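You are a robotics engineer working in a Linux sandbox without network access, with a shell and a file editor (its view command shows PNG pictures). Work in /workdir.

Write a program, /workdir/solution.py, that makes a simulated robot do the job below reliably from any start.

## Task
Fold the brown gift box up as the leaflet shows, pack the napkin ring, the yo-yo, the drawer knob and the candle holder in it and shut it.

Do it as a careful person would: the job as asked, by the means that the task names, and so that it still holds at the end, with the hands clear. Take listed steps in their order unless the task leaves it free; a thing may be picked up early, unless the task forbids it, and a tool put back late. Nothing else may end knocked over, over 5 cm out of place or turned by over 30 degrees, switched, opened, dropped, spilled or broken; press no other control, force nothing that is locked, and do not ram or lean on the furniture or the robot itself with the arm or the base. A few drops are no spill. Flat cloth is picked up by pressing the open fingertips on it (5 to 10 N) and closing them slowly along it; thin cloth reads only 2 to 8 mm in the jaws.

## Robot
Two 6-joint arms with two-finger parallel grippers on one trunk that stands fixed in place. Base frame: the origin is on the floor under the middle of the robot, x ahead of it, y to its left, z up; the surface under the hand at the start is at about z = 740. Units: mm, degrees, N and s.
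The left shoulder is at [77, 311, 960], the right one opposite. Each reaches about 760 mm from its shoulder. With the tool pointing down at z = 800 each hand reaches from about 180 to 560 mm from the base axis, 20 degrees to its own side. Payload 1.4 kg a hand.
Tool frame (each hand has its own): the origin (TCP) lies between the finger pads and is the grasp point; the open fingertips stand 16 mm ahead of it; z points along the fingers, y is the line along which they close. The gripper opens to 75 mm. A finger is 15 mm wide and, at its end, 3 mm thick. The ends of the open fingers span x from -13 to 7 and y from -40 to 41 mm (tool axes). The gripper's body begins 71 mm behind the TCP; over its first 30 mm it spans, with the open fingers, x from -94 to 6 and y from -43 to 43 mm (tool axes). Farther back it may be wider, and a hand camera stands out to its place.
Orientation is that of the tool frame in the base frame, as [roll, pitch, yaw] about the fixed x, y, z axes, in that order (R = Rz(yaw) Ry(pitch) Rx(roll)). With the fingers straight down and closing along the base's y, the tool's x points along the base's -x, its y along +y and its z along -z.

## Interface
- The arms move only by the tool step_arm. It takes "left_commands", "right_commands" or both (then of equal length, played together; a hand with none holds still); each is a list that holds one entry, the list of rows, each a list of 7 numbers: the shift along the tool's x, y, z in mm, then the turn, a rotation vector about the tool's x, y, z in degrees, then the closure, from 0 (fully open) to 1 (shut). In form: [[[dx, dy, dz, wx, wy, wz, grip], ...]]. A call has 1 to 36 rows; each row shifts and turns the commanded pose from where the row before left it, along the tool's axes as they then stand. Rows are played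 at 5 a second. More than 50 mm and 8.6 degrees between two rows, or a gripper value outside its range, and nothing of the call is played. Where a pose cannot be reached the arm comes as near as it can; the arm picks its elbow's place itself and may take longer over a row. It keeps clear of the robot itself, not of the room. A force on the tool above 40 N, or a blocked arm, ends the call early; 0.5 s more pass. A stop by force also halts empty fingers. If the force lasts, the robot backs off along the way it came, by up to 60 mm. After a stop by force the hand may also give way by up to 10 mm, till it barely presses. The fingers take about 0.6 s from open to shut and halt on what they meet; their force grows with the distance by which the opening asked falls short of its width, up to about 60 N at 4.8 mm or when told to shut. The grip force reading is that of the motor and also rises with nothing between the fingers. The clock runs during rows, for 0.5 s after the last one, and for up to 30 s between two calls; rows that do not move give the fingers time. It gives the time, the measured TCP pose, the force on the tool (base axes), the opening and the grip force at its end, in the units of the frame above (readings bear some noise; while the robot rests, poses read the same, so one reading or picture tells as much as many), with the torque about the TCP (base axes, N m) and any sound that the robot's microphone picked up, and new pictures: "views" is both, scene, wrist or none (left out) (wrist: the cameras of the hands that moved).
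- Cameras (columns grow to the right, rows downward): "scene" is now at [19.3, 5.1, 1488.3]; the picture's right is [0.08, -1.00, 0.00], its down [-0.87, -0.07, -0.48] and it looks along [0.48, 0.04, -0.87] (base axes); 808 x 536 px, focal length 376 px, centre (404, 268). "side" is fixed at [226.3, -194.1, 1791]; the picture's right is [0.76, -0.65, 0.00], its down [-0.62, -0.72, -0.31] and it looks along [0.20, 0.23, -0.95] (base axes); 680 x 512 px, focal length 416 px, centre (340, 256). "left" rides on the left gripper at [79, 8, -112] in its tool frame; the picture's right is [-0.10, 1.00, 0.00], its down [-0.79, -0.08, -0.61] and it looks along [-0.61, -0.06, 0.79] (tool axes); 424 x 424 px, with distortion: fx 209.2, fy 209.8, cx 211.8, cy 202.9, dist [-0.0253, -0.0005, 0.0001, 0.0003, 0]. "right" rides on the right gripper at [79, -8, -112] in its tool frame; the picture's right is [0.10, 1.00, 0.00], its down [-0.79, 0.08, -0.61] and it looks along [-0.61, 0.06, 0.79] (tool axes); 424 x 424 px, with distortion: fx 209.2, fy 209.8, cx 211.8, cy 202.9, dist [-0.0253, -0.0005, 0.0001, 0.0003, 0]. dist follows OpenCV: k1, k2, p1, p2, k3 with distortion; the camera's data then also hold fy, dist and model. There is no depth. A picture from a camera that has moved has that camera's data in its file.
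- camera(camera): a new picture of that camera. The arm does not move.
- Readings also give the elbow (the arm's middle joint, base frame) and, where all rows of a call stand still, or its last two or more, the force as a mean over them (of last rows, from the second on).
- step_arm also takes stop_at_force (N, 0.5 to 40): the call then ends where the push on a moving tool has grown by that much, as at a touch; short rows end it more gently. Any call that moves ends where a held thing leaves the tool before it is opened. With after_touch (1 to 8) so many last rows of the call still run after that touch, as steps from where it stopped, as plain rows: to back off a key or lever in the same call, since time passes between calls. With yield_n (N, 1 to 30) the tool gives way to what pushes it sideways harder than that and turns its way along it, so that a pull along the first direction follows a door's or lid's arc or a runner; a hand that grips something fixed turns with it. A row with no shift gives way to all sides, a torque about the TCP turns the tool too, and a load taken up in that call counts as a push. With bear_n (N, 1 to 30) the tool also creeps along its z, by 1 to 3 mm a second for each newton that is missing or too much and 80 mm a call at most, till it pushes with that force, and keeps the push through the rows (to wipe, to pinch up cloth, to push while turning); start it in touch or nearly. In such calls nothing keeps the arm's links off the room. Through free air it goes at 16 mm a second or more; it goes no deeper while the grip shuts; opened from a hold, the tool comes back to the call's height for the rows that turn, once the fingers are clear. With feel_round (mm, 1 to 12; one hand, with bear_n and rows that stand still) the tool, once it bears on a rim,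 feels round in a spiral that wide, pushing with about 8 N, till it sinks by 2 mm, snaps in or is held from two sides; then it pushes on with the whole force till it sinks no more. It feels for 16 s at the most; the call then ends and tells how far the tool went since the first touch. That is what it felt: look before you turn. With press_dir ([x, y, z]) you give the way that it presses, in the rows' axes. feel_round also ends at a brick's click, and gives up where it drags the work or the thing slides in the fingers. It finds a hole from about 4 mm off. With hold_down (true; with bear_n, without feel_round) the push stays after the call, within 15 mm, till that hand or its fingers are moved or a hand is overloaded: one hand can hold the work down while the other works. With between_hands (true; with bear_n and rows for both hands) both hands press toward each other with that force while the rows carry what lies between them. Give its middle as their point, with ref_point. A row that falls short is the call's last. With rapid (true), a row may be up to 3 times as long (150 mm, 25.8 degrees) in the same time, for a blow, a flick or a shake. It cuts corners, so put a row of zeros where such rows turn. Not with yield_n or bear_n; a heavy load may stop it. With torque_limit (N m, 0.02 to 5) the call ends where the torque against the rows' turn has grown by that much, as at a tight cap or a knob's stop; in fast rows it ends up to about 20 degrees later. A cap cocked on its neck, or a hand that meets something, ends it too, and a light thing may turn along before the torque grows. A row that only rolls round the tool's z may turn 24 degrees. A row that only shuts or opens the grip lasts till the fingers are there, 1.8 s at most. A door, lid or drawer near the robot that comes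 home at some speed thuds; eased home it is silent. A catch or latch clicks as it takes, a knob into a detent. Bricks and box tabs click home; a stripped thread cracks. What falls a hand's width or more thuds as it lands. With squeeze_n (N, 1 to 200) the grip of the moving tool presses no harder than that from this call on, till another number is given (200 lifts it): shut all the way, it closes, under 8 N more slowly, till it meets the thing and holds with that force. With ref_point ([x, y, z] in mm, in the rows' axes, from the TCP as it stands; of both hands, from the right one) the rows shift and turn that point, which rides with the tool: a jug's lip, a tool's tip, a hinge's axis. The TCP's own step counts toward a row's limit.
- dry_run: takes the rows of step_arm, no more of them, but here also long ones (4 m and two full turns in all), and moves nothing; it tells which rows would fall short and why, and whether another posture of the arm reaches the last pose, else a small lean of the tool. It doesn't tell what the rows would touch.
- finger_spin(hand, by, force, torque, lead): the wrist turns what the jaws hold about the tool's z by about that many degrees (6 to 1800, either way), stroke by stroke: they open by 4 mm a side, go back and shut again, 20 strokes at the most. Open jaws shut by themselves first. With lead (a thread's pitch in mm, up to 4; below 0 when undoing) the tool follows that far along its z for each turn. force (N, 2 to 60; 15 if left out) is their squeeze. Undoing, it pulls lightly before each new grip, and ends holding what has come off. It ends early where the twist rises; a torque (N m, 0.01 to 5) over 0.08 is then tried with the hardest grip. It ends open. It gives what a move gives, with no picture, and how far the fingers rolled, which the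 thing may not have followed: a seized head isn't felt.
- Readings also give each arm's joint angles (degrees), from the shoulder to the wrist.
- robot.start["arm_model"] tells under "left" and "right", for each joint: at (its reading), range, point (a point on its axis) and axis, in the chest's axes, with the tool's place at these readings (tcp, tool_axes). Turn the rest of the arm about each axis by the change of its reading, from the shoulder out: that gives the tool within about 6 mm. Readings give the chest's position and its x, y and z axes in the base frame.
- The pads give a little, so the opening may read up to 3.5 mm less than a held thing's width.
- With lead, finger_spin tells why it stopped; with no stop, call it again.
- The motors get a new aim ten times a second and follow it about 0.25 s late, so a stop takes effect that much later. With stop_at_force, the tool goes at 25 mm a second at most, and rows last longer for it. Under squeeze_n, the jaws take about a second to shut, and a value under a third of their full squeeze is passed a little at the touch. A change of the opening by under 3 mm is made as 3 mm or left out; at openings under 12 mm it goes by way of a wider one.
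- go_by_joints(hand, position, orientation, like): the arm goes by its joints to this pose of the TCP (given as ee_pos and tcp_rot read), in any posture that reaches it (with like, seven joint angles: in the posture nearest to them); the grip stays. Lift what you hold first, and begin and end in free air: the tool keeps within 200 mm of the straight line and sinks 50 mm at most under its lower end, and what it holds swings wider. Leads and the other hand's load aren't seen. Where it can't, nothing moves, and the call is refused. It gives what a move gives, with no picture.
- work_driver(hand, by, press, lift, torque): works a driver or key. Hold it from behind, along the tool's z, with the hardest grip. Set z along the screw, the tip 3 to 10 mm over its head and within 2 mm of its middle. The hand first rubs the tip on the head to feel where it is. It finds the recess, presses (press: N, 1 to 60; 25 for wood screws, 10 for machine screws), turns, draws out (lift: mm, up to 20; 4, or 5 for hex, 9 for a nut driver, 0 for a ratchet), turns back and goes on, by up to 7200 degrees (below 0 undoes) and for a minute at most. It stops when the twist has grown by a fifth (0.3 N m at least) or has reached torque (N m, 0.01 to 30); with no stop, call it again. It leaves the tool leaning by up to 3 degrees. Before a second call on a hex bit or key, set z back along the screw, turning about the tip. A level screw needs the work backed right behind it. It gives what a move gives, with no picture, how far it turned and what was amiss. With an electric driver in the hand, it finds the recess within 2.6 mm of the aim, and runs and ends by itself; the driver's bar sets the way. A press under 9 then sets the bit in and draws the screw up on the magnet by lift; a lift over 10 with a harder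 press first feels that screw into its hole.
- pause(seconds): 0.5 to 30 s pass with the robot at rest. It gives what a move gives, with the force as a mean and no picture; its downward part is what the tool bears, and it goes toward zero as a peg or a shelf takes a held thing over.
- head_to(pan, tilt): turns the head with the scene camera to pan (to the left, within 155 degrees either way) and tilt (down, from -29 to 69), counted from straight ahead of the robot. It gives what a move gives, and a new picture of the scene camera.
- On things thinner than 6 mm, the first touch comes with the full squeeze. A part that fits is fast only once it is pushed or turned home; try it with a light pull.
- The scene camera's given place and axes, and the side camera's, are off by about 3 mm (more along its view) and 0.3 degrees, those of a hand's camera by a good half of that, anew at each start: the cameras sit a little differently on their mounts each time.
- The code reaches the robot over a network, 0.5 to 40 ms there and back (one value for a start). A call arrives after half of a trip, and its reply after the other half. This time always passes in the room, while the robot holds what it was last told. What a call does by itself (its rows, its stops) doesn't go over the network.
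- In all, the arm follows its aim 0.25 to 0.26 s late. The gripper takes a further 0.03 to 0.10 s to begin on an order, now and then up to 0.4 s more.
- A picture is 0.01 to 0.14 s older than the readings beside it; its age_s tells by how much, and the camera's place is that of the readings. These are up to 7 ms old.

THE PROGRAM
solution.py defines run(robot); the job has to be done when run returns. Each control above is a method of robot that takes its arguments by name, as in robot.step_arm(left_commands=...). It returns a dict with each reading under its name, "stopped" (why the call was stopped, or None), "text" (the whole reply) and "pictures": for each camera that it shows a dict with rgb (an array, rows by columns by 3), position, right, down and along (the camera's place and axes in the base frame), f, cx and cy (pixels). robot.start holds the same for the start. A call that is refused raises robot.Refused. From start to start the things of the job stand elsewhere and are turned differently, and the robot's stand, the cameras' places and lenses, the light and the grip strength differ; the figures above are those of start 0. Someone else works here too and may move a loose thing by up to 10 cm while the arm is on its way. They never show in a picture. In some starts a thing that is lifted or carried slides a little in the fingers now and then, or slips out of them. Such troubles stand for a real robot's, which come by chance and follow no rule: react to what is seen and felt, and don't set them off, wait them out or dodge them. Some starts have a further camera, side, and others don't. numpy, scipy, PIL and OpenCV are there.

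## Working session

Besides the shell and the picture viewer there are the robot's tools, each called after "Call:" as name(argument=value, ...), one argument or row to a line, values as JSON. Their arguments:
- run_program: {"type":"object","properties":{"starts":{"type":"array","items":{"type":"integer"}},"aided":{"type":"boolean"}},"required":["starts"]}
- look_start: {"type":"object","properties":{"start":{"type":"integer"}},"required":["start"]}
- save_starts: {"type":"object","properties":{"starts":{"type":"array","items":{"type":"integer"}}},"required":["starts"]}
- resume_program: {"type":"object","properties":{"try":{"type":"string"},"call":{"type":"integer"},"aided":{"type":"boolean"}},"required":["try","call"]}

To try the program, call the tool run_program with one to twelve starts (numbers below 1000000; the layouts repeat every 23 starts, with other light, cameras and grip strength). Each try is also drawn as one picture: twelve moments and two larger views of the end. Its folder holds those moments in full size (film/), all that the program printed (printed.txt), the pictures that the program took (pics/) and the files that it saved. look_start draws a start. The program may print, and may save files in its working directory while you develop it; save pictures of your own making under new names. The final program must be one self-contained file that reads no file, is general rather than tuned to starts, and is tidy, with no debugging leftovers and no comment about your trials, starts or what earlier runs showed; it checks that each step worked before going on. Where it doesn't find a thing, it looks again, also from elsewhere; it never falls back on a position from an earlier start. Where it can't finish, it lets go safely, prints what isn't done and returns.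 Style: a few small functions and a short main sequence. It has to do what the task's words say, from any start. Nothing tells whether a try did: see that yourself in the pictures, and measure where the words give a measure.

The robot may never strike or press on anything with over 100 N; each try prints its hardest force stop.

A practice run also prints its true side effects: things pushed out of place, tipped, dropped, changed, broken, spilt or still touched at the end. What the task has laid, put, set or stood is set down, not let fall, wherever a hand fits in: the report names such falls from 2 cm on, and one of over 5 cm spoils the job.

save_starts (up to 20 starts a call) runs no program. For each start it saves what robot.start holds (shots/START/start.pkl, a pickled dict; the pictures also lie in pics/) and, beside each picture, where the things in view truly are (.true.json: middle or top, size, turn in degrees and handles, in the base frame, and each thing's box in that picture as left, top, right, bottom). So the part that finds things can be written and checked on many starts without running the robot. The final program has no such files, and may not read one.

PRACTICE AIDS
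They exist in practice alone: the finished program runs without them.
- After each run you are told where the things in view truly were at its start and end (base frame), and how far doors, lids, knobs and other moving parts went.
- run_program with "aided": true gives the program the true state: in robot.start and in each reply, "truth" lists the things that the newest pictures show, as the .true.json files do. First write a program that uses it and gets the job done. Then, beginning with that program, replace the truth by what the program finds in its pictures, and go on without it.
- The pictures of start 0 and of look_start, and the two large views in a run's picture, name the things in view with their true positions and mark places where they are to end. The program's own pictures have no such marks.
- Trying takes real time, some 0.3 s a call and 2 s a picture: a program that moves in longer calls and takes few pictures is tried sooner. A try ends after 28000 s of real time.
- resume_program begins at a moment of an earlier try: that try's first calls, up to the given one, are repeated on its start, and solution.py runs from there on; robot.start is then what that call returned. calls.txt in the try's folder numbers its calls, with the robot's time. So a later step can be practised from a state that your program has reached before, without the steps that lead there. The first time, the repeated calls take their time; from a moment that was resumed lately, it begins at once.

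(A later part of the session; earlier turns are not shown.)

Call:
run_program(
  starts=[110,111,112,113,114,115,116,117,118,119,120,121],
)

```text
start 110: the program ran to its end; ended at 1198 s after 653 calls; force stops 0; side effects: none; picture: runs/129_start110/film.png
truly, at the start (base frame, mm): brown gift box middle [424.0, -158.0, 741.0], turned -120.0 degrees; napkin ring middle [210.0, 73.0, 754.0], turned 123.0 degrees; brown gift box inside top [425.0, -159.0, 743.0], turned -120.0 degrees; yo-yo middle [400.0, 191.0, 754.0], turned 92.0 degrees; drawer knob middle [363.0, -372.0, 753.0], turned 76.0 degrees; candle holder middle [297.0, 33.0, 753.0], turned 59.0 degrees; brown gift box inner wall middle [306.0, -90.0, 741.0], turned to 0.0 degrees (shut 90.0, open 0.0); brown gift box left front ear middle [405.0, -16.0, 741.0], turned to -0.0 degrees (shut 90.0, open 0.0); brown gift box wall top middle [328.0, -103.0, 741.0], turned to -0.0 degrees (shut 90.0, open 0.0); brown gift box front wall middle [350.0, -116.0, 741.0], turned to -0.0 degrees (shut 90.0, open 0.0); brown gift box right front ear middle [292.0, -214.0, 741.0], turned to -0.0 degrees (shut 90.0, open 0.0); brown gift box right side middle [367.0, -257.0, 741.0], turned to 0.0 degrees (shut 90.0, open 0.0); brown gift box right back ear middle [440.0, -298.0, 741.0], turned to 0.0 degrees (shut 90.0, open 0.0); brown gift box left side middle [480.0, -59.0, 741.0], turned to 0.0 degrees (shut 90.0, open 0.0); brown gift box back wall middle [497.0, -200.0, 741.0], turned to -0.0 degrees (shut 90.0, open 0.0); brown gift box right lid wing middle [516.0, -330.0, 741.0], turned to 0.0 degrees (shut 90.0, open 0.0)
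truly, at the end (base frame, mm): brown gift box middle [329.0, -16.0, 741.0], turned -179.0 degrees; napkin ring middle [319.0, 7.0, 757.0], turned 69.0 degrees; brown gift box inside top [329.0, -17.0, 743.0], turned -179.0 degrees; drawer knob middle [370.0, 3.0, 756.0], turned 17.0 degrees; candle holder middle [355.0, -33.0, 756.0], turned 8.0 degrees; box leaflet middle [637.0, 353.0, 873.0], turned -75.0 degrees; brown gift box back wall middle [331.0, -78.0, 764.0], turned to 87.5 degrees (shut 90.0, open 0.0); brown gift box right back ear middle [265.0, -76.0, 764.0], turned to 89.5 degrees (shut 90.0, open 0.0); brown gift box wall top middle [328.0, 43.0, 787.0], turned to 88.7 degrees (shut 90.0, open 0.0); brown gift box left back ear middle [397.0, -72.0, 764.0], turned to 89.4 degrees (shut 90.0, open 0.0); brown gift box front wall middle [328.0, 46.0, 764.0], turned to 89.3 degrees (shut 90.0, open 0.0); brown gift box right front ear middle [265.0, 41.0, 764.0], turned to 89.6 degrees (shut 90.0, open 0.0); brown gift box inner wall middle [328.0, 39.0, 765.0], turned to 90.4 degrees (shut 90.0, open 0.0); brown gift box left front ear middle [391.0, 44.0, 764.0], turned to 89.6 degrees (shut 90.0, open 0.0); brown gift box lid flap middle [328.0, 35.0, 762.0], turned to 83.7 degrees (shut 90.0, open 0.0); brown gift box lid middle [329.0, -23.0, 783.0], turned to 95.9 degrees (shut 90.0, open 0.0)
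truly, parts that move: brown gift box inner wall turns from 90 (shut) to 0 (open) degrees: 0 at the start, 0 to 108.6 on the way, 90.4 at the end; brown gift box left front ear turns from 90 (shut) to 0 (open) degrees: -0 at the start, -14.3 to 164.8 on the way, 89.6 at the end; brown gift box wall top turns from 90 (shut) to 0 (open) degrees: -0 at the start, -0 to 97.2 on the way, 88.7 at the end; brown gift box front wall turns from 90 (shut) to 0 (open) degrees: -0 at the start, -0 to 90.2 on the way, 89.3 at the end; brown gift box right front ear turns from 90 (shut) to 0 (open) degrees: -0 at the start, -9.2 to 162.3 on the way, 89.6 at the end; brown gift box right side turns from 90 (shut) to 0 (open) degrees: 0 at the start, -0.1 to 139 on the way, 89.8 at the end; brown gift box right back ear turns from 90 (shut) to 0 (open) degrees: 0 at the start, -9.1 to 167.9 on the way, 89.5 at the end; brown gift box left side turns from 90 (shut) to 0 (open) degrees: 0 at the start, -0.1 to 141.4 on the way, 89.3 at the end
The box is folded, packed and shut.

start 111: the program ran to its end; ended at 1168 s after 624 calls; force stops 1, the hardest at 40 N; side effects: none; picture: runs/129_start111/film.png
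truly, at the start (base frame, mm): brown gift box middle [347.0, -32.0, 741.0], turned -79.0 degrees; napkin ring middle [329.0, 215.0, 754.0], turned -133.0 degrees; brown gift box inside top [349.0, -31.0, 743.0], turned -79.0 degrees; yo-yo middle [467.0, 254.0, 754.0], turned -50.0 degrees; drawer knob middle [250.0, -196.0, 753.0], turned -14.0 degrees; candle holder middle [285.0, -392.0, 753.0], turned -139.0 degrees; brown gift box left side middle [325.0, 80.0, 741.0], turned to 0.0 degrees (shut 90.0, open 0.0); brown gift box right side middle [369.0, -144.0, 741.0], turned to 0.0 degrees (shut 90.0, open 0.0); brown gift box right front ear middle [284.0, -160.0, 741.0], turned to -0.0 degrees (shut 90.0, open 0.0); brown gift box left back ear middle [408.0, 96.0, 741.0], turned to 0.0 degrees (shut 90.0, open 0.0); brown gift box left front ear middle [240.0, 64.0, 741.0], turned to -0.0 degrees (shut 90.0, open 0.0); brown gift box right back ear middle [451.0, -128.0, 741.0], turned to 0.0 degrees (shut 90.0, open 0.0); brown gift box back wall middle [430.0, -16.0, 741.0], turned to -0.0 degrees (shut 90.0, open 0.0); brown gift box front wall middle [264.0, -48.0, 741.0], turned to -0.0 degrees (shut 90.0, open 0.0); brown gift box left lid wing middle [490.0, 102.0, 741.0], turned to 0.0 degrees (shut 90.0, open 0.0); brown gift box wall top middle [239.0, -53.0, 741.0], turned to -0.0 degrees (shut 90.0, open 0.0)
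truly, at the end (base frame, mm): brown gift box middle [335.0, -14.0, 741.0], turned -178.0 degrees; napkin ring middle [321.0, 5.0, 757.0], turned 176.0 degrees; brown gift box inside top [335.0, -15.0, 743.0], turned -178.0 degrees; yo-yo middle [285.0, -29.0, 757.0], turned -2.0 degrees; drawer knob middle [379.0, 5.0, 756.0], turned -74.0 degrees; candle holder middle [361.0, -32.0, 756.0], turned 177.0 degrees; box leaflet middle [653.0, 342.0, 873.0], turned -80.0 degrees; brown gift box back wall middle [338.0, -76.0, 764.0], turned to 87.4 degrees (shut 90.0, open 0.0); brown gift box right back ear middle [271.0, -75.0, 764.0], turned to 89.5 degrees (shut 90.0, open 0.0); brown gift box left back ear middle [404.0, -69.0, 764.0], turned to 89.5 degrees (shut 90.0, open 0.0); brown gift box wall top middle [333.0, 45.0, 787.0], turned to 83.4 degrees (shut 90.0, open 0.0); brown gift box front wall middle [332.0, 48.0, 764.0], turned to 89.4 degrees (shut 90.0, open 0.0); brown gift box inner wall middle [333.0, 41.0, 765.0], turned to 95.6 degrees (shut 90.0, open 0.0); brown gift box right front ear middle [270.0, 42.0, 764.0], turned to 89.6 degrees (shut 90.0, open 0.0); brown gift box left front ear middle [396.0, 47.0, 764.0], turned to 89.6 degrees (shut 90.0, open 0.0); brown gift box lid flap middle [333.0, 36.0, 765.0], turned to 85.2 degrees (shut 90.0, open 0.0)
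truly, parts that move: brown gift box left side turns from 90 (shut) to 0 (open) degrees: 0 at the start, -0.1 to 141.9 on the way, 88.8 at the end; brown gift box right side turns from 90 (shut) to 0 (open) degrees: 0 at the start, -0.1 to 141.9 on the way, 89.5 at the end; brown gift box right front ear turns from 90 (shut) to 0 (open) degrees: -0 at the start, -15.8 to 159.7 on the way, 89.6 at the end; brown gift box left back ear turns from 90 (shut) to 0 (open) degrees: 0 at the start, -15.7 to 167.7 on the way, 89.5 at the end; brown gift box left front ear turns from 90 (shut) to 0 (open) degrees: -0 at the start, -15.7 to 162.7 on the way, 89.6 at the end; brown gift box right back ear turns from 90 (shut) to 0 (open) degrees: 0 at the start, -15.8 to 167.1 on the way, 89.5 at the end; brown gift box back wall turns from 90 (shut) to 0 (open) degrees: -0 at the start, -0.3 to 90.6 on the way, 87.4 at the end; brown gift box front wall turns from 90 (shut) to 0 (open) degrees: -0 at the start, -0 to 90.6 on the way, 89.4 at the end
Trouble: an arm was stopped
The box is folded, packed and shut.

start 112: the program ran to its end; ended at 1140 s after 614 calls; force stops 0; side effects: none; picture: runs/129_start112/film.png
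truly, at the start (base frame, mm): brown gift box middle [410.0, 46.0, 741.0], turned -82.0 degrees; napkin ring middle [365.0, 392.0, 754.0], turned -90.0 degrees; brown gift box inside top [412.0, 46.0, 743.0], turned -82.0 degrees; yo-yo middle [322.0, 256.0, 754.0], turned -3.0 degrees; drawer knob middle [495.0, -138.0, 753.0], turned 19.0 degrees; candle holder middle [278.0, -195.0, 753.0], turned -155.0 degrees; brown gift box left front ear middle [309.0, 147.0, 741.0], turned to -0.0 degrees (shut 90.0, open 0.0); brown gift box left side middle [395.0, 159.0, 741.0], turned to 0.0 degrees (shut 90.0, open 0.0); brown gift box inner wall middle [276.0, 28.0, 741.0], turned to 0.0 degrees (shut 90.0, open 0.0); brown gift box right front ear middle [339.0, -79.0, 741.0], turned to -0.0 degrees (shut 90.0, open 0.0); brown gift box wall top middle [301.0, 31.0, 741.0], turned to -0.0 degrees (shut 90.0, open 0.0); brown gift box front wall middle [326.0, 35.0, 741.0], turned to -0.0 degrees (shut 90.0, open 0.0); brown gift box left back ear middle [478.0, 170.0, 741.0], turned to 0.0 degrees (shut 90.0, open 0.0); brown gift box right side middle [425.0, -67.0, 741.0], turned to 0.0 degrees (shut 90.0, open 0.0); brown gift box back wall middle [493.0, 57.0, 741.0], turned to -0.0 degrees (shut 90.0, open 0.0); brown gift box left lid wing middle [561.0, 171.0, 741.0], turned to 0.0 degrees (shut 90.0, open 0.0)
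truly, at the end (base frame, mm): brown gift box middle [331.0, -17.0, 741.0], turned 180.0 degrees; napkin ring middle [319.0, 1.0, 757.0], turned -145.0 degrees; brown gift box inside top [331.0, -18.0, 743.0], turned 180.0 degrees; yo-yo middle [277.0, -30.0, 757.0], turned 45.0 degrees; drawer knob middle [372.0, -2.0, 756.0], turned -43.0 degrees; candle holder middle [350.0, -45.0, 756.0], turned 156.0 degrees; brown gift box back wall middle [331.0, -79.0, 764.0], turned to 87.4 degrees (shut 90.0, open 0.0); brown gift box right back ear middle [265.0, -75.0, 764.0], turned to 89.5 degrees (shut 90.0, open 0.0); brown gift box wall top middle [331.0, 42.0, 787.0], turned to 87.8 degrees (shut 90.0, open 0.0); box leaflet middle [693.0, 416.0, 873.0], turned -85.0 degrees; brown gift box left back ear middle [397.0, -75.0, 764.0], turned to 89.5 degrees (shut 90.0, open 0.0); brown gift box front wall middle [331.0, 45.0, 764.0], turned to 89.3 degrees (shut 90.0, open 0.0); brown gift box right front ear middle [268.0, 42.0, 764.0], turned to 89.6 degrees (shut 90.0, open 0.0); brown gift box inner wall middle [331.0, 38.0, 765.0], turned to 91.3 degrees (shut 90.0, open 0.0); brown gift box lid flap middle [331.0, 34.0, 762.0], turned to 84.0 degrees (shut 90.0, open 0.0); brown gift box left front ear middle [394.0, 42.0, 764.0], turned to 89.6 degrees (shut 90.0, open 0.0)
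truly, parts that move: brown gift box left front ear turns from 90 (shut) to 0 (open) degrees: -0 at the start, -18.3 to 161.7 on the way, 89.6 at the end; brown gift box left side turns from 90 (shut) to 0 (open) degrees: 0 at the start, -0.1 to 143 on the way, 89 at the end; brown gift box inner wall turns from 90 (shut) to 0 (open) degrees: 0 at the start, -0.2 to 106.9 on the way, 91.3 at the end; brown gift box right front ear turns from 90 (shut) to 0 (open) degrees: -0 at the start, -10.6 to 160.7 on the way, 89.6 at the end; brown gift box wall top turns from 90 (shut) to 0 (open) degrees: -0 at the start, -0.4 to 91.1 on the way, 87.8 at the end; brown gift box front wall turns from 90 (shut) to 0 (open) degrees: -0 at the start, -0 to 90.5 on the way, 89.3 at the end; brown gift box left back ear turns from 90 (shut) to 0 (open) degrees: 0 at the start, -18.3 to 167.5 on the way, 89.5 at the end; brown gift box right side turns from 90 (shut) to 0 (open) degrees: 0 at the start, -0.1 to 139.7 on the way, 89.7 at the end
The box is folded, packed and shut.

start 113: the program ran to its end; ended at 1207 s after 649 calls; force stops 0; side effects: none; picture: runs/129_start113/film.png
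truly, at the start (base frame, mm): brown gift box middle [390.0, -171.0, 741.0], turned -105.0 degrees; napkin ring middle [578.0, 11.0, 754.0], turned 1.0 degrees; brown gift box inside top [391.0, -172.0, 743.0], turned -105.0 degrees; yo-yo middle [322.0, 119.0, 754.0], turned -9.0 degrees; drawer knob middle [320.0, -382.0, 753.0], turned -176.0 degrees; candle holder middle [575.0, -422.0, 753.0], turned -13.0 degrees; brown gift box left front ear middle [336.0, -39.0, 741.0], turned to -0.0 degrees (shut 90.0, open 0.0); brown gift box inner wall middle [259.0, -136.0, 741.0], turned to -0.0 degrees (shut 90.0, open 0.0); brown gift box wall top middle [283.0, -143.0, 741.0], turned to -0.0 degrees (shut 90.0, open 0.0); brown gift box front wall middle [308.0, -149.0, 741.0], turned to -0.0 degrees (shut 90.0, open 0.0); brown gift box left side middle [420.0, -61.0, 741.0], turned to 0.0 degrees (shut 90.0, open 0.0); brown gift box right side middle [360.0, -282.0, 741.0], turned to 0.0 degrees (shut 90.0, open 0.0); brown gift box right front ear middle [276.0, -259.0, 741.0], turned to -0.0 degrees (shut 90.0, open 0.0); brown gift box right back ear middle [441.0, -303.0, 741.0], turned to 0.0 degrees (shut 90.0, open 0.0); brown gift box left back ear middle [500.0, -83.0, 741.0], turned to 0.0 degrees (shut 90.0, open 0.0); brown gift box back wall middle [471.0, -193.0, 741.0], turned to -0.0 degrees (shut 90.0, open 0.0)
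truly, at the end (base frame, mm): brown gift box middle [341.0, -12.0, 741.0], turned -178.0 degrees; napkin ring middle [324.0, 7.0, 757.0], turned -24.0 degrees; brown gift box inside top [341.0, -14.0, 743.0], turned -178.0 degrees; yo-yo middle [291.0, -30.0, 757.0], turned 37.0 degrees; drawer knob middle [381.0, 8.0, 756.0], turned 126.0 degrees; candle holder middle [363.0, -35.0, 756.0], turned -70.0 degrees; brown gift box back wall middle [344.0, -74.0, 764.0], turned to 87.3 degrees (shut 90.0, open 0.0); brown gift box right back ear middle [277.0, -73.0, 764.0], turned to 89.3 degrees (shut 90.0, open 0.0); brown gift box left back ear middle [410.0, -67.0, 764.0], turned to 89.3 degrees (shut 90.0, open 0.0); brown gift box wall top middle [338.0, 47.0, 787.0], turned to 83.8 degrees (shut 90.0, open 0.0); brown gift box front wall middle [338.0, 50.0, 764.0], turned to 89.4 degrees (shut 90.0, open 0.0); brown gift box inner wall middle [339.0, 43.0, 765.0], turned to 95.2 degrees (shut 90.0, open 0.0); brown gift box right front ear middle [275.0, 44.0, 764.0], turned to 89.6 degrees (shut 90.0, open 0.0); brown gift box left front ear middle [402.0, 49.0, 764.0], turned to 89.6 degrees (shut 90.0, open 0.0); brown gift box lid flap middle [339.0, 38.0, 767.0], turned to 86.0 degrees (shut 90.0, open 0.0); brown gift box lid middle [341.0, -19.0, 786.0], turned to 93.6 degrees (shut 90.0, open 0.0)
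truly, parts that move: brown gift box left front ear turns from 90 (shut) to 0 (open) degrees: -0 at the start, -25.1 to 163.7 on the way, 89.6 at the end; brown gift box inner wall turns from 90 (shut) to 0 (open) degrees: -0 at the start, -0 to 110.1 on the way, 95.2 at the end; brown gift box wall top turns from 90 (shut) to 0 (open) degrees: -0 at the start, -0.1 to 83.9 on the way, 83.8 at the end; brown gift box front wall turns from 90 (shut) to 0 (open) degrees: -0 at the start, -0 to 90.6 on the way, 89.4 at the end; brown gift box left side turns from 90 (shut) to 0 (open) degrees: 0 at the start, -0.1 to 145.4 on the way, 89 at the end; brown gift box right side turns from 90 (shut) to 0 (open) degrees: 0 at the start, -0.1 to 142.5 on the way, 89.3 at the end; brown gift box right front ear turns from 90 (shut) to 0 (open) degrees: -0 at the start, -17.2 to 163.6 on the way, 89.6 at the end; brown gift box right back ear turns from 90 (shut) to 0 (open) degrees: 0 at the start, -17.2 to 164.3 on the way, 89.3 at the end
The box is folded, packed and shut.

start 114: the program ran to its end; ended at 1221 s after 668 calls; force stops 0; side effects: none; picture: runs/129_start114/film.png
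truly, at the start (base frame, mm): brown gift box middle [462.0, -42.0, 741.0], turned -94.0 degrees; napkin ring middle [504.0, 182.0, 754.0], turned 20.0 degrees; brown gift box inside top [464.0, -42.0, 743.0], turned -94.0 degrees; yo-yo middle [315.0, 172.0, 754.0], turned 176.0 degrees; drawer knob middle [332.0, -376.0, 753.0], turned 78.0 degrees; candle holder middle [510.0, -264.0, 753.0], turned 33.0 degrees; brown gift box right front ear middle [367.0, -149.0, 741.0], turned to -0.0 degrees (shut 90.0, open 0.0); brown gift box right side middle [454.0, -156.0, 741.0], turned to 0.0 degrees (shut 90.0, open 0.0); brown gift box wall top middle [352.0, -34.0, 741.0], turned to -0.0 degrees (shut 90.0, open 0.0); brown gift box front wall middle [378.0, -36.0, 741.0], turned to -0.0 degrees (shut 90.0, open 0.0); brown gift box inner wall middle [327.0, -32.0, 741.0], turned to 0.0 degrees (shut 90.0, open 0.0); brown gift box right back ear middle [537.0, -162.0, 741.0], turned to 0.0 degrees (shut 90.0, open 0.0); brown gift box back wall middle [546.0, -49.0, 741.0], turned to -0.0 degrees (shut 90.0, open 0.0); brown gift box left front ear middle [384.0, 78.0, 741.0], turned to -0.0 degrees (shut 90.0, open 0.0); brown gift box right lid wing middle [620.0, -158.0, 741.0], turned to 0.0 degrees (shut 90.0, open 0.0); brown gift box left side middle [471.0, 72.0, 741.0], turned to 0.0 degrees (shut 90.0, open 0.0)
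truly, at the end (base frame, mm): brown gift box middle [328.0, -9.0, 741.0], turned -179.0 degrees; napkin ring middle [316.0, 8.0, 757.0], turned -32.0 degrees; brown gift box inside top [328.0, -11.0, 743.0], turned -179.0 degrees; yo-yo middle [274.0, -26.0, 757.0], turned -133.0 degrees; drawer knob middle [369.0, 12.0, 756.0], turned 17.0 degrees; candle holder middle [350.0, -32.0, 756.0], turned -15.0 degrees; brown gift box back wall middle [329.0, -72.0, 764.0], turned to 87.4 degrees (shut 90.0, open 0.0); brown gift box left back ear middle [395.0, -66.0, 764.0], turned to 89.4 degrees (shut 90.0, open 0.0); brown gift box wall top middle [327.0, 49.0, 787.0], turned to 85.7 degrees (shut 90.0, open 0.0); brown gift box front wall middle [327.0, 53.0, 764.0], turned to 89.4 degrees (shut 90.0, open 0.0); brown gift box right front ear middle [264.0, 48.0, 764.0], turned to 89.6 degrees (shut 90.0, open 0.0); brown gift box inner wall middle [327.0, 45.0, 765.0], turned to 93.4 degrees (shut 90.0, open 0.0); brown gift box lid flap middle [327.0, 41.0, 765.0], turned to 85.2 degrees (shut 90.0, open 0.0); brown gift box left front ear middle [390.0, 50.0, 764.0], turned to 89.6 degrees (shut 90.0, open 0.0); brown gift box lid middle [328.0, -16.0, 785.0], turned to 94.5 degrees (shut 90.0, open 0.0); brown gift box right lid wing middle [244.0, -16.0, 768.0], turned to 99.3 degrees (shut 90.0, open 0.0)
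truly, parts that move: brown gift box right front ear turns from 90 (shut) to 0 (open) degrees: -0 at the start, -12.2 to 160.8 on the way, 89.6 at the end; brown gift box right side turns from 90 (shut) to 0 (open) degrees: 0 at the start, -0.1 to 140.3 on the way, 89.5 at the end; brown gift box wall top turns from 90 (shut) to 0 (open) degrees: -0 at the start, -0 to 85.7 on the way, 85.7 at the end; brown gift box front wall turns from 90 (shut) to 0 (open) degrees: -0 at the start, -0 to 90.5 on the way, 89.4 at the end; brown gift box inner wall turns from 90 (shut) to 0 (open) degrees: 0 at the start, 0 to 108.9 on the way, 93.4 at the end; brown gift box right back ear turns from 90 (shut) to 0 (open) degrees: 0 at the start, -12.2 to 164.5 on the way, 89.5 at the end; brown gift box back wall turns from 90 (shut) to 0 (open) degrees: -0 at the start, -0.3 to 90.6 on the way, 87.4 at the end; brown gift box left front ear turns from 90 (shut) to 0 (open) degrees: -0 at the start, -16.5 to 163.6 on the way, 89.6 at the end
Trouble: the jaws missed a thing
The box is folded, packed and shut.

start 115: the program ran to its end; ended at 1228 s after 647 calls; force stops 0; side effects: none; picture: runs/129_start115/film.png
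truly, at the start (base frame, mm): brown gift box middle [464.0, 7.0, 741.0], turned -107.0 degrees; napkin ring middle [530.0, 198.0, 754.0], turned 26.0 degrees; brown gift box inside top [465.0, 7.0, 743.0], turned -107.0 degrees; yo-yo middle [494.0, 307.0, 754.0], turned -94.0 degrees; drawer knob middle [302.0, -273.0, 753.0], turned 10.0 degrees; candle holder middle [458.0, -277.0, 753.0], turned 16.0 degrees; brown gift box right front ear middle [347.0, -76.0, 741.0], turned to -0.0 degrees (shut 90.0, open 0.0); brown gift box right side middle [430.0, -102.0, 741.0], turned to 0.0 degrees (shut 90.0, open 0.0); brown gift box right back ear middle [510.0, -126.0, 741.0], turned to 0.0 degrees (shut 90.0, open 0.0); brown gift box front wall middle [383.0, 32.0, 741.0], turned to -0.0 degrees (shut 90.0, open 0.0); brown gift box wall top middle [359.0, 40.0, 741.0], turned to -0.0 degrees (shut 90.0, open 0.0); brown gift box inner wall middle [334.0, 47.0, 741.0], turned to 0.0 degrees (shut 90.0, open 0.0); brown gift box right lid wing middle [592.0, -141.0, 741.0], turned to 0.0 degrees (shut 90.0, open 0.0); brown gift box back wall middle [544.0, -18.0, 741.0], turned to -0.0 degrees (shut 90.0, open 0.0); brown gift box lid middle [620.0, -41.0, 741.0], turned to -0.0 degrees (shut 90.0, open 0.0); brown gift box left front ear middle [414.0, 142.0, 741.0], turned to -0.0 degrees (shut 90.0, open 0.0)
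truly, at the end (base frame, mm): brown gift box middle [333.0, -13.0, 741.0], turned -179.0 degrees; napkin ring middle [320.0, 3.0, 757.0], turned -17.0 degrees; brown gift box inside top [333.0, -15.0, 743.0], turned -179.0 degrees; yo-yo middle [281.0, -23.0, 757.0], turned -48.0 degrees; drawer knob middle [374.0, 4.0, 756.0], turned -50.0 degrees; candle holder middle [353.0, -40.0, 756.0], turned -41.0 degrees; brown gift box back wall middle [334.0, -76.0, 764.0], turned to 87.5 degrees (shut 90.0, open 0.0); brown gift box right back ear middle [268.0, -73.0, 764.0], turned to 89.4 degrees (shut 90.0, open 0.0); brown gift box left back ear middle [400.0, -71.0, 764.0], turned to 89.4 degrees (shut 90.0, open 0.0); brown gift box wall top middle [332.0, 45.0, 787.0], turned to 90.2 degrees (shut 90.0, open 0.0); brown gift box front wall middle [332.0, 48.0, 764.0], turned to 89.3 degrees (shut 90.0, open 0.0); brown gift box right front ear middle [269.0, 44.0, 764.0], turned to 89.6 degrees (shut 90.0, open 0.0); brown gift box inner wall middle [332.0, 41.0, 764.0], turned to 88.9 degrees (shut 90.0, open 0.0); brown gift box left front ear middle [395.0, 46.0, 764.0], turned to 89.6 degrees (shut 90.0, open 0.0); brown gift box lid flap middle [332.0, 37.0, 762.0], turned to 83.7 degrees (shut 90.0, open 0.0); brown gift box lid middle [333.0, -20.0, 783.0], turned to 95.9 degrees (shut 90.0, open 0.0)
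truly, parts that move: brown gift box right front ear turns from 90 (shut) to 0 (open) degrees: -0 at the start, -11.3 to 162.5 on the way, 89.6 at the end; brown gift box right side turns from 90 (shut) to 0 (open) degrees: 0 at the start, -0.1 to 139.9 on the way, 89.8 at the end; brown gift box right back ear turns from 90 (shut) to 0 (open) degrees: 0 at the start, -11.3 to 167.2 on the way, 89.4 at the end; brown gift box front wall turns from 90 (shut) to 0 (open) degrees: -0 at the start, -0 to 90.6 on the way, 89.3 at the end; brown gift box wall top turns from 90 (shut) to 0 (open) degrees: -0 at the start, -0 to 97.6 on the way, 90.2 at the end; brown gift box inner wall turns from 90 (shut) to 0 (open) degrees: 0 at the start, 0 to 107.5 on the way, 88.9 at the end; brown gift box right lid wing turns from 90 (shut) to 0 (open) degrees: 0 at the start, 0 to 172 on the way, 99.2 at the end; brown gift box back wall turns from 90 (shut) to 0 (open) degrees: -0 at the start, -0.3 to 90.6 on the way, 87.5 at the end
The box is folded, packed and shut.

start 116: the program ran to its end; ended at 1173 s after 620 calls; force stops 0; side effects: none; picture: runs/129_start116/film.png
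truly, at the start (base frame, mm): brown gift box middle [315.0, -69.0, 741.0], turned -80.0 degrees; napkin ring middle [374.0, 238.0, 754.0], turned -19.0 degrees; brown gift box inside top [317.0, -69.0, 743.0], turned -80.0 degrees; yo-yo middle [262.0, 174.0, 754.0], turned 93.0 degrees; drawer knob middle [336.0, -310.0, 753.0], turned 1.0 degrees; candle holder middle [253.0, -388.0, 753.0], turned -74.0 degrees; brown gift box left side middle [295.0, 43.0, 741.0], turned to 0.0 degrees (shut 90.0, open 0.0); brown gift box left back ear middle [378.0, 57.0, 741.0], turned to 0.0 degrees (shut 90.0, open 0.0); brown gift box left front ear middle [210.0, 28.0, 741.0], turned to -0.0 degrees (shut 90.0, open 0.0); brown gift box left lid wing middle [461.0, 62.0, 741.0], turned to 0.0 degrees (shut 90.0, open 0.0); brown gift box right side middle [335.0, -182.0, 741.0], turned to 0.0 degrees (shut 90.0, open 0.0); brown gift box back wall middle [398.0, -55.0, 741.0], turned to -0.0 degrees (shut 90.0, open 0.0); brown gift box right front ear middle [250.0, -197.0, 741.0], turned to -0.0 degrees (shut 90.0, open 0.0); brown gift box right back ear middle [418.0, -167.0, 741.0], turned to 0.0 degrees (shut 90.0, open 0.0); brown gift box front wall middle [232.0, -84.0, 741.0], turned to -0.0 degrees (shut 90.0, open 0.0); brown gift box lid middle [476.0, -41.0, 741.0], turned to -0.0 degrees (shut 90.0, open 0.0)
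truly, at the end (base frame, mm): brown gift box middle [343.0, -6.0, 741.0], turned -179.0 degrees; napkin ring middle [331.0, 14.0, 757.0], turned -72.0 degrees; brown gift box inside top [343.0, -7.0, 743.0], turned -179.0 degrees; yo-yo middle [296.0, -17.0, 757.0], turned 137.0 degrees; drawer knob middle [386.0, 15.0, 756.0], turned -61.0 degrees; candle holder middle [364.0, -32.0, 756.0], turned -129.0 degrees; box leaflet middle [650.0, 249.0, 873.0], turned -85.0 degrees; brown gift box wall top middle [342.0, 53.0, 787.0], turned to 83.0 degrees (shut 90.0, open 0.0); brown gift box back wall middle [344.0, -68.0, 764.0], turned to 87.2 degrees (shut 90.0, open 0.0); brown gift box front wall middle [342.0, 56.0, 764.0], turned to 89.4 degrees (shut 90.0, open 0.0); brown gift box right front ear middle [279.0, 52.0, 764.0], turned to 89.6 degrees (shut 90.0, open 0.0); brown gift box inner wall middle [342.0, 49.0, 765.0], turned to 96.0 degrees (shut 90.0, open 0.0); brown gift box lid flap middle [342.0, 45.0, 768.0], turned to 86.8 degrees (shut 90.0, open 0.0); brown gift box left front ear middle [406.0, 54.0, 764.0], turned to 89.6 degrees (shut 90.0, open 0.0); brown gift box left back ear middle [411.0, -63.0, 764.0], turned to 89.3 degrees (shut 90.0, open 0.0); brown gift box lid middle [343.0, -13.0, 787.0], turned to 92.7 degrees (shut 90.0, open 0.0)
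truly, parts that move: brown gift box left side turns from 90 (shut) to 0 (open) degrees: 0 at the start, -0.1 to 140.6 on the way, 88.8 at the end; brown gift box left back ear turns from 90 (shut) to 0 (open) degrees: 0 at the start, -12.8 to 165 on the way, 89.3 at the end; brown gift box left front ear turns from 90 (shut) to 0 (open) degrees: -0 at the start, -12.8 to 161 on the way, 89.6 at the end; brown gift box left lid wing turns from 90 (shut) to 0 (open) degrees: 0 at the start, 0 to 172 on the way, 98.3 at the end; brown gift box right side turns from 90 (shut) to 0 (open) degrees: 0 at the start, -0.1 to 140.9 on the way, 89.1 at the end; brown gift box back wall turns from 90 (shut) to 0 (open) degrees: -0 at the start, -0.2 to 90.6 on the way, 87.2 at the end; brown gift box right front ear turns from 90 (shut) to 0 (open) degrees: -0 at the start, -13.4 to 160.1 on the way, 89.6 at the end; brown gift box right back ear turns from 90 (shut) to 0 (open) degrees: 0 at the start, -13.4 to 166.4 on the way, 89.3 at the end
The box is folded, packed and shut.

start 117: the program ran to its end; ended at 1211 s after 656 calls; force stops 0; side effects: none; picture: runs/129_start117/film.png
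truly, at the start (base frame, mm): brown gift box middle [397.0, -61.0, 741.0], turned -101.0 degrees; napkin ring middle [423.0, 174.0, 754.0], turned -96.0 degrees; brown gift box inside top [399.0, -61.0, 743.0], turned -101.0 degrees; yo-yo middle [515.0, 100.0, 754.0], turned -94.0 degrees; drawer knob middle [543.0, -315.0, 753.0], turned -135.0 degrees; candle holder middle [448.0, -270.0, 753.0], turned 28.0 degrees; brown gift box right side middle [376.0, -173.0, 741.0], turned to 0.0 degrees (shut 90.0, open 0.0); brown gift box right back ear middle [458.0, -189.0, 741.0], turned to 0.0 degrees (shut 90.0, open 0.0); brown gift box right front ear middle [290.0, -156.0, 741.0], turned to -0.0 degrees (shut 90.0, open 0.0); brown gift box right lid wing middle [540.0, -194.0, 741.0], turned to 0.0 degrees (shut 90.0, open 0.0); brown gift box front wall middle [314.0, -45.0, 741.0], turned to -0.0 degrees (shut 90.0, open 0.0); brown gift box back wall middle [480.0, -77.0, 741.0], turned to -0.0 degrees (shut 90.0, open 0.0); brown gift box wall top middle [289.0, -40.0, 741.0], turned to -0.0 degrees (shut 90.0, open 0.0); brown gift box inner wall middle [264.0, -35.0, 741.0], turned to 0.0 degrees (shut 90.0, open 0.0); brown gift box lid middle [558.0, -92.0, 741.0], turned to -0.0 degrees (shut 90.0, open 0.0); brown gift box lid flap middle [631.0, -106.0, 741.0], turned to 0.0 degrees (shut 90.0, open 0.0)
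truly, at the end (base frame, mm): brown gift box middle [338.0, -3.0, 741.0], turned -179.0 degrees; napkin ring middle [322.0, 19.0, 757.0], turned -149.0 degrees; brown gift box inside top [338.0, -5.0, 743.0], turned -179.0 degrees; yo-yo middle [285.0, -15.0, 757.0], turned -28.0 degrees; drawer knob middle [380.0, 19.0, 756.0], turned 143.0 degrees; candle holder middle [359.0, -27.0, 756.0], turned -26.0 degrees; brown gift box wall top middle [337.0, 56.0, 787.0], turned to 90.6 degrees (shut 90.0, open 0.0); brown gift box back wall middle [339.0, -66.0, 764.0], turned to 87.3 degrees (shut 90.0, open 0.0); brown gift box front wall middle [337.0, 59.0, 764.0], turned to 89.3 degrees (shut 90.0, open 0.0); brown gift box right back ear middle [273.0, -63.0, 764.0], turned to 89.4 degrees (shut 90.0, open 0.0); brown gift box right front ear middle [274.0, 54.0, 764.0], turned to 89.6 degrees (shut 90.0, open 0.0); brown gift box inner wall middle [337.0, 52.0, 764.0], turned to 88.5 degrees (shut 90.0, open 0.0); brown gift box lid flap middle [337.0, 47.0, 766.0], turned to 85.9 degrees (shut 90.0, open 0.0); brown gift box left front ear middle [400.0, 56.0, 764.0], turned to 89.6 degrees (shut 90.0, open 0.0); brown gift box left back ear middle [405.0, -60.0, 764.0], turned to 89.4 degrees (shut 90.0, open 0.0); brown gift box lid middle [338.0, -10.0, 785.0], turned to 93.7 degrees (shut 90.0, open 0.0)
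truly, parts that move: brown gift box right side turns from 90 (shut) to 0 (open) degrees: 0 at the start, -0.1 to 139.1 on the way, 89.3 at the end; brown gift box right back ear turns from 90 (shut) to 0 (open) degrees: 0 at the start, -9.2 to 164.6 on the way, 89.4 at the end; brown gift box right front ear turns from 90 (shut) to 0 (open) degrees: -0 at the start, -9.3 to 159.2 on the way, 89.6 at the end; brown gift box right lid wing turns from 90 (shut) to 0 (open) degrees: 0 at the start, 0 to 172 on the way, 101.1 at the end; brown gift box front wall turns from 90 (shut) to 0 (open) degrees: -0 at the start, -0 to 90.5 on the way, 89.3 at the end; brown gift box back wall turns from 90 (shut) to 0 (open) degrees: -0 at the start, -0.3 to 90.6 on the way, 87.3 at the end; brown gift box wall top turns from 90 (shut) to 0 (open) degrees: -0 at the start, -0.9 to 97.6 on the way, 90.6 at the end; brown gift box inner wall turns from 90 (shut) to 0 (open) degrees: 0 at the start, -0.7 to 107.9 on the way, 88.5 at the end
The box is folded, packed and shut.

start 118: the program ran to its end; ended at 1212 s after 644 calls; force stops 0; side effects: none; picture: runs/129_start118/film.png
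truly, at the start (base frame, mm): brown gift box middle [391.0, -45.0, 741.0], turned -92.0 degrees; napkin ring middle [543.0, 216.0, 754.0], turned -150.0 degrees; brown gift box inside top [393.0, -45.0, 743.0], turned -92.0 degrees; yo-yo middle [321.0, 174.0, 754.0], turned -76.0 degrees; drawer knob middle [587.0, -268.0, 753.0], turned -73.0 degrees; candle holder middle [376.0, -261.0, 753.0], turned 103.0 degrees; brown gift box left front ear middle [308.0, 71.0, 741.0], turned to -0.0 degrees (shut 90.0, open 0.0); brown gift box right side middle [388.0, -159.0, 741.0], turned to 0.0 degrees (shut 90.0, open 0.0); brown gift box left side middle [394.0, 69.0, 741.0], turned to 0.0 degrees (shut 90.0, open 0.0); brown gift box right front ear middle [301.0, -157.0, 741.0], turned to -0.0 degrees (shut 90.0, open 0.0); brown gift box right back ear middle [472.0, -161.0, 741.0], turned to 0.0 degrees (shut 90.0, open 0.0); brown gift box front wall middle [307.0, -43.0, 741.0], turned to -0.0 degrees (shut 90.0, open 0.0); brown gift box wall top middle [281.0, -42.0, 741.0], turned to -0.0 degrees (shut 90.0, open 0.0); brown gift box inner wall middle [256.0, -42.0, 741.0], turned to -0.0 degrees (shut 90.0, open 0.0); brown gift box left back ear middle [478.0, 66.0, 741.0], turned to 0.0 degrees (shut 90.0, open 0.0); brown gift box right lid wing middle [554.0, -153.0, 741.0], turned to 0.0 degrees (shut 90.0, open 0.0)
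truly, at the end (base frame, mm): brown gift box middle [346.0, -1.0, 741.0], turned -180.0 degrees; brown gift box inside top [346.0, -3.0, 743.0], turned -180.0 degrees; yo-yo middle [293.0, -9.0, 757.0], turned -36.0 degrees; candle holder middle [364.0, -30.0, 756.0], turned 47.0 degrees; brown gift box wall top middle [345.0, 57.0, 787.0], turned to 90.1 degrees (shut 90.0, open 0.0); brown gift box front wall middle [345.0, 61.0, 764.0], turned to 89.3 degrees (shut 90.0, open 0.0); brown gift box right front ear middle [282.0, 57.0, 764.0], turned to 89.6 degrees (shut 90.0, open 0.0); brown gift box back wall middle [346.0, -64.0, 764.0], turned to 87.3 degrees (shut 90.0, open 0.0); brown gift box right back ear middle [280.0, -60.0, 764.0], turned to 89.3 degrees (shut 90.0, open 0.0); brown gift box inner wall middle [345.0, 54.0, 764.0], turned to 89.0 degrees (shut 90.0, open 0.0); brown gift box lid flap middle [345.0, 49.0, 767.0], turned to 86.1 degrees (shut 90.0, open 0.0); brown gift box left front ear middle [409.0, 58.0, 764.0], turned to 89.6 degrees (shut 90.0, open 0.0); brown gift box left back ear middle [412.0, -59.0, 764.0], turned to 89.3 degrees (shut 90.0, open 0.0); box leaflet middle [703.0, 301.0, 873.0], turned -86.0 degrees; brown gift box lid middle [346.0, -8.0, 786.0], turned to 93.4 degrees (shut 90.0, open 0.0); brown gift box right lid wing middle [262.0, -6.0, 770.0], turned to 101.5 degrees (shut 90.0, open 0.0)
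truly, parts that move: brown gift box left front ear turns from 90 (shut) to 0 (open) degrees: -0 at the start, -17.2 to 164.1 on the way, 89.6 at the end; brown gift box right side turns from 90 (shut) to 0 (open) degrees: 0 at the start, -0.1 to 139.9 on the way, 89.3 at the end; brown gift box left side turns from 90 (shut) to 0 (open) degrees: 0 at the start, -0.1 to 142.4 on the way, 89.1 at the end; brown gift box right front ear turns from 90 (shut) to 0 (open) degrees: -0 at the start, -11.3 to 159.3 on the way, 89.6 at the end; brown gift box right back ear turns from 90 (shut) to 0 (open) degrees: 0 at the start, -11.3 to 167.4 on the way, 89.3 at the end; brown gift box front wall turns from 90 (shut) to 0 (open) degrees: -0 at the start, -0 to 90.6 on the way, 89.3 at the end; brown gift box wall top turns from 90 (shut) to 0 (open) degrees: -0 at the start, -0.3 to 98 on the way, 90.1 at the end; brown gift box inner wall turns from 90 (shut) to 0 (open) degrees: -0 at the start, -0.1 to 111.6 on the way, 89 at the end
Trouble: a thing is no longer where it was
The box is folded, packed and shut.

start 119: the program ran to its end; ended at 1203 s after 637 calls; force stops 0; side effects: none; picture: runs/129_start119/film.png
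truly, at the start (base frame, mm): brown gift box middle [392.0, -94.0, 741.0], turned -83.0 degrees; napkin ring middle [282.0, 159.0, 754.0], turned 81.0 degrees; brown gift box inside top [394.0, -94.0, 743.0], turned -83.0 degrees; yo-yo middle [441.0, 161.0, 754.0], turned 50.0 degrees; drawer knob middle [285.0, -317.0, 753.0], turned 143.0 degrees; candle holder middle [534.0, -308.0, 753.0], turned -82.0 degrees; brown gift box right front ear middle [320.0, -218.0, 741.0], turned to -0.0 degrees (shut 90.0, open 0.0); brown gift box right side middle [407.0, -207.0, 741.0], turned to 0.0 degrees (shut 90.0, open 0.0); brown gift box front wall middle [308.0, -104.0, 741.0], turned to -0.0 degrees (shut 90.0, open 0.0); brown gift box wall top middle [283.0, -108.0, 741.0], turned to -0.0 degrees (shut 90.0, open 0.0); brown gift box inner wall middle [258.0, -111.0, 741.0], turned to 0.0 degrees (shut 90.0, open 0.0); brown gift box right back ear middle [489.0, -196.0, 741.0], turned to 0.0 degrees (shut 90.0, open 0.0); brown gift box back wall middle [476.0, -83.0, 741.0], turned to -0.0 degrees (shut 90.0, open 0.0); brown gift box left front ear middle [292.0, 8.0, 741.0], turned to -0.0 degrees (shut 90.0, open 0.0); brown gift box left side middle [378.0, 19.0, 741.0], turned to 0.0 degrees (shut 90.0, open 0.0); brown gift box right lid wing middle [570.0, -176.0, 741.0], turned to 0.0 degrees (shut 90.0, open 0.0)
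truly, at the end (base frame, mm): brown gift box middle [338.0, -9.0, 741.0], turned 179.0 degrees; napkin ring middle [324.0, 12.0, 757.0], turned 25.0 degrees; brown gift box inside top [338.0, -11.0, 743.0], turned 179.0 degrees; yo-yo middle [287.0, -16.0, 757.0], turned 92.0 degrees; drawer knob middle [379.0, 10.0, 756.0], turned 82.0 degrees; candle holder middle [360.0, -32.0, 756.0], turned -154.0 degrees; brown gift box back wall middle [337.0, -72.0, 764.0], turned to 87.5 degrees (shut 90.0, open 0.0); box leaflet middle [679.0, 343.0, 873.0], turned -76.0 degrees; brown gift box right back ear middle [271.0, -67.0, 764.0], turned to 89.4 degrees (shut 90.0, open 0.0); brown gift box wall top middle [338.0, 49.0, 786.0], turned to 91.0 degrees (shut 90.0, open 0.0); brown gift box front wall middle [338.0, 53.0, 764.0], turned to 89.3 degrees (shut 90.0, open 0.0); brown gift box left back ear middle [403.0, -69.0, 764.0], turned to 89.4 degrees (shut 90.0, open 0.0); brown gift box right front ear middle [275.0, 50.0, 764.0], turned to 89.6 degrees (shut 90.0, open 0.0); brown gift box inner wall middle [338.0, 45.0, 764.0], turned to 88.1 degrees (shut 90.0, open 0.0); brown gift box lid flap middle [338.0, 41.0, 762.0], turned to 83.7 degrees (shut 90.0, open 0.0); brown gift box left front ear middle [401.0, 48.0, 764.0], turned to 89.6 degrees (shut 90.0, open 0.0)
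truly, parts that move: brown gift box right front ear turns from 90 (shut) to 0 (open) degrees: -0 at the start, -9.7 to 162 on the way, 89.6 at the end; brown gift box right side turns from 90 (shut) to 0 (open) degrees: 0 at the start, -0.1 to 139.2 on the way, 89.8 at the end; brown gift box front wall turns from 90 (shut) to 0 (open) degrees: -0 at the start, -0 to 90.5 on the way, 89.3 at the end; brown gift box wall top turns from 90 (shut) to 0 (open) degrees: -0 at the start, -0 to 98 on the way, 91 at the end; brown gift box inner wall turns from 90 (shut) to 0 (open) degrees: 0 at the start, 0 to 107.4 on the way, 88.1 at the end; brown gift box right back ear turns from 90 (shut) to 0 (open) degrees: 0 at the start, -9.7 to 163.5 on the way, 89.4 at the end; brown gift box back wall turns from 90 (shut) to 0 (open) degrees: -0 at the start, -0.2 to 90.6 on the way, 87.5 at the end; brown gift box left front ear turns from 90 (shut) to 0 (open) degrees: -0 at the start, -20 to 164.3 on the way, 89.6 at the end
The box is folded, packed and shut.

start 120: the program ran to its end; ended at 1191 s after 623 calls; force stops 0; side effects: none; picture: runs/129_start120/film.png
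truly, at the start (base frame, mm): brown gift box middle [337.0, 38.0, 741.0], turned -73.0 degrees; napkin ring middle [250.0, 224.0, 754.0], turned 79.0 degrees; brown gift box inside top [338.0, 39.0, 743.0], turned -73.0 degrees; yo-yo middle [374.0, 356.0, 754.0], turned -119.0 degrees; drawer knob middle [444.0, -117.0, 753.0], turned -161.0 degrees; candle holder middle [281.0, -197.0, 753.0], turned -131.0 degrees; brown gift box left back ear middle [383.0, 172.0, 741.0], turned to 0.0 degrees (shut 90.0, open 0.0); brown gift box right front ear middle [288.0, -96.0, 741.0], turned to -0.0 degrees (shut 90.0, open 0.0); brown gift box right side middle [371.0, -71.0, 741.0], turned to 0.0 degrees (shut 90.0, open 0.0); brown gift box left lid wing middle [465.0, 186.0, 741.0], turned to 0.0 degrees (shut 90.0, open 0.0); brown gift box left side middle [303.0, 147.0, 741.0], turned to 0.0 degrees (shut 90.0, open 0.0); brown gift box front wall middle [256.0, 13.0, 741.0], turned to -0.0 degrees (shut 90.0, open 0.0); brown gift box wall top middle [232.0, 6.0, 741.0], turned to -0.0 degrees (shut 90.0, open 0.0); brown gift box inner wall middle [207.0, -2.0, 741.0], turned to 0.0 degrees (shut 90.0, open 0.0); brown gift box right back ear middle [451.0, -46.0, 741.0], turned to 0.0 degrees (shut 90.0, open 0.0); brown gift box back wall middle [417.0, 63.0, 741.0], turned to -0.0 degrees (shut 90.0, open 0.0)
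truly, at the end (base frame, mm): brown gift box middle [334.0, -3.0, 741.0], turned 180.0 degrees; napkin ring middle [321.0, 14.0, 757.0], turned 25.0 degrees; brown gift box inside top [334.0, -5.0, 743.0], turned 180.0 degrees; yo-yo middle [282.0, -19.0, 757.0], turned -79.0 degrees; candle holder middle [356.0, -26.0, 756.0], turned -172.0 degrees; brown gift box back wall middle [334.0, -66.0, 764.0], turned to 87.4 degrees (shut 90.0, open 0.0); brown gift box wall top middle [335.0, 55.0, 786.0], turned to 91.0 degrees (shut 90.0, open 0.0); brown gift box right back ear middle [268.0, -61.0, 764.0], turned to 89.4 degrees (shut 90.0, open 0.0); brown gift box front wall middle [335.0, 59.0, 764.0], turned to 89.3 degrees (shut 90.0, open 0.0); brown gift box right front ear middle [271.0, 56.0, 764.0], turned to 89.6 degrees (shut 90.0, open 0.0); brown gift box left back ear middle [400.0, -62.0, 764.0], turned to 89.5 degrees (shut 90.0, open 0.0); brown gift box inner wall middle [335.0, 52.0, 764.0], turned to 88.1 degrees (shut 90.0, open 0.0); brown gift box lid flap middle [334.0, 47.0, 763.0], turned to 84.5 degrees (shut 90.0, open 0.0); brown gift box left front ear middle [398.0, 55.0, 764.0], turned to 89.6 degrees (shut 90.0, open 0.0); box leaflet middle [710.0, 379.0, 873.0], turned -72.0 degrees; brown gift box lid middle [334.0, -10.0, 784.0], turned to 95.0 degrees (shut 90.0, open 0.0)
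truly, parts that move: brown gift box left back ear turns from 90 (shut) to 0 (open) degrees: 0 at the start, -9.4 to 166.8 on the way, 89.5 at the end; brown gift box right front ear turns from 90 (shut) to 0 (open) degrees: -0 at the start, -19.8 to 164.4 on the way, 89.6 at the end; brown gift box right side turns from 90 (shut) to 0 (open) degrees: 0 at the start, -0.1 to 143.4 on the way, 89.6 at the end; brown gift box left lid wing turns from 90 (shut) to 0 (open) degrees: 0 at the start, 0 to 172 on the way, 100 at the end; brown gift box left side turns from 90 (shut) to 0 (open) degrees: 0 at the start, -0.1 to 139 on the way, 89.2 at the end; brown gift box front wall turns from 90 (shut) to 0 (open) degrees: -0 at the start, -0 to 90.4 on the way, 89.3 at the end; brown gift box wall top turns from 90 (shut) to 0 (open) degrees: -0 at the start, -0 to 97.9 on the way, 91 at the end; brown gift box inner wall turns from 90 (shut) to 0 (open) degrees: 0 at the start, 0 to 107.7 on the way, 88.1 at the end
Trouble: a thing is no longer where it was
The box is folded, packed and shut.

start 121: the program ran to its end; ended at 1229 s after 665 calls; force stops 0; side effects: none; picture: runs/129_start121/film.png
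truly, at the start (base frame, mm): brown gift box middle [452.0, -10.0, 741.0], turned -70.0 degrees; napkin ring middle [436.0, 200.0, 754.0], turned -112.0 degrees; brown gift box inside top [454.0, -10.0, 743.0], turned -70.0 degrees; yo-yo middle [306.0, 176.0, 754.0], turned -39.0 degrees; drawer knob middle [434.0, -240.0, 753.0], turned 69.0 degrees; candle holder middle [449.0, -375.0, 753.0], turned -159.0 degrees; brown gift box right front ear middle [410.0, -147.0, 741.0], turned to -0.0 degrees (shut 90.0, open 0.0); brown gift box inner wall middle [325.0, -57.0, 741.0], turned to 0.0 degrees (shut 90.0, open 0.0); brown gift box wall top middle [349.0, -48.0, 741.0], turned to -0.0 degrees (shut 90.0, open 0.0); brown gift box front wall middle [373.0, -39.0, 741.0], turned to -0.0 degrees (shut 90.0, open 0.0); brown gift box right side middle [491.0, -118.0, 741.0], turned to 0.0 degrees (shut 90.0, open 0.0); brown gift box left front ear middle [332.0, 67.0, 741.0], turned to -0.0 degrees (shut 90.0, open 0.0); brown gift box left side middle [413.0, 97.0, 741.0], turned to 0.0 degrees (shut 90.0, open 0.0); brown gift box right back ear middle [570.0, -89.0, 741.0], turned to 0.0 degrees (shut 90.0, open 0.0); brown gift box left back ear middle [492.0, 125.0, 741.0], turned to 0.0 degrees (shut 90.0, open 0.0); brown gift box back wall middle [531.0, 18.0, 741.0], turned to -0.0 degrees (shut 90.0, open 0.0)
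truly, at the end (base frame, mm): brown gift box middle [337.0, -2.0, 741.0], turned -179.0 degrees; napkin ring middle [321.0, 18.0, 757.0], turned -168.0 degrees; brown gift box inside top [337.0, -4.0, 743.0], turned -179.0 degrees; yo-yo middle [288.0, -15.0, 757.0], turned 10.0 degrees; drawer knob middle [375.0, 15.0, 756.0], turned 11.0 degrees; candle holder middle [359.0, -25.0, 756.0], turned 143.0 degrees; brown gift box back wall middle [339.0, -65.0, 764.0], turned to 87.3 degrees (shut 90.0, open 0.0); brown gift box wall top middle [336.0, 57.0, 787.0], turned to 83.7 degrees (shut 90.0, open 0.0); brown gift box right back ear middle [272.0, -62.0, 764.0], turned to 89.5 degrees (shut 90.0, open 0.0); brown gift box front wall middle [336.0, 60.0, 764.0], turned to 89.4 degrees (shut 90.0, open 0.0); brown gift box inner wall middle [336.0, 53.0, 765.0], turned to 95.3 degrees (shut 90.0, open 0.0); brown gift box left back ear middle [405.0, -59.0, 764.0], turned to 89.5 degrees (shut 90.0, open 0.0); brown gift box lid flap middle [336.0, 48.0, 766.0], turned to 85.8 degrees (shut 90.0, open 0.0); brown gift box left front ear middle [399.0, 58.0, 764.0], turned to 89.6 degrees (shut 90.0, open 0.0); brown gift box lid middle [337.0, -9.0, 785.0], turned to 93.8 degrees (shut 90.0, open 0.0); brown gift box right lid wing middle [253.0, -9.0, 769.0], turned to 98.6 degrees (shut 90.0, open 0.0)
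truly, parts that move: brown gift box right front ear turns from 90 (shut) to 0 (open) degrees: -0 at the start, -10.8 to 160.7 on the way, 89.6 at the end; brown gift box inner wall turns from 90 (shut) to 0 (open) degrees: 0 at the start, 0 to 108.7 on the way, 95.3 at the end; brown gift box wall top turns from 90 (shut) to 0 (open) degrees: -0 at the start, -0 to 83.7 on the way, 83.7 at the end; brown gift box front wall turns from 90 (shut) to 0 (open) degrees: -0 at the start, -0 to 90.5 on the way, 89.4 at the end; brown gift box right side turns from 90 (shut) to 0 (open) degrees: 0 at the start, -0.1 to 139.8 on the way, 89.3 at the end; brown gift box left front ear turns from 90 (shut) to 0 (open) degrees: -0 at the start, -13.6 to 163.2 on the way, 89.6 at the end; brown gift box left side turns from 90 (shut) to 0 (open) degrees: 0 at the start, -0.1 to 141.1 on the way, 88.9 at the end; brown gift box right back ear turns from 90 (shut) to 0 (open) degrees: 0 at the start, -10.8 to 166.4 on the way, 89.5 at the end
Trouble: an arm was stopped
Trouble: a thing is no longer where it was
The box is folded, packed and shut.
```

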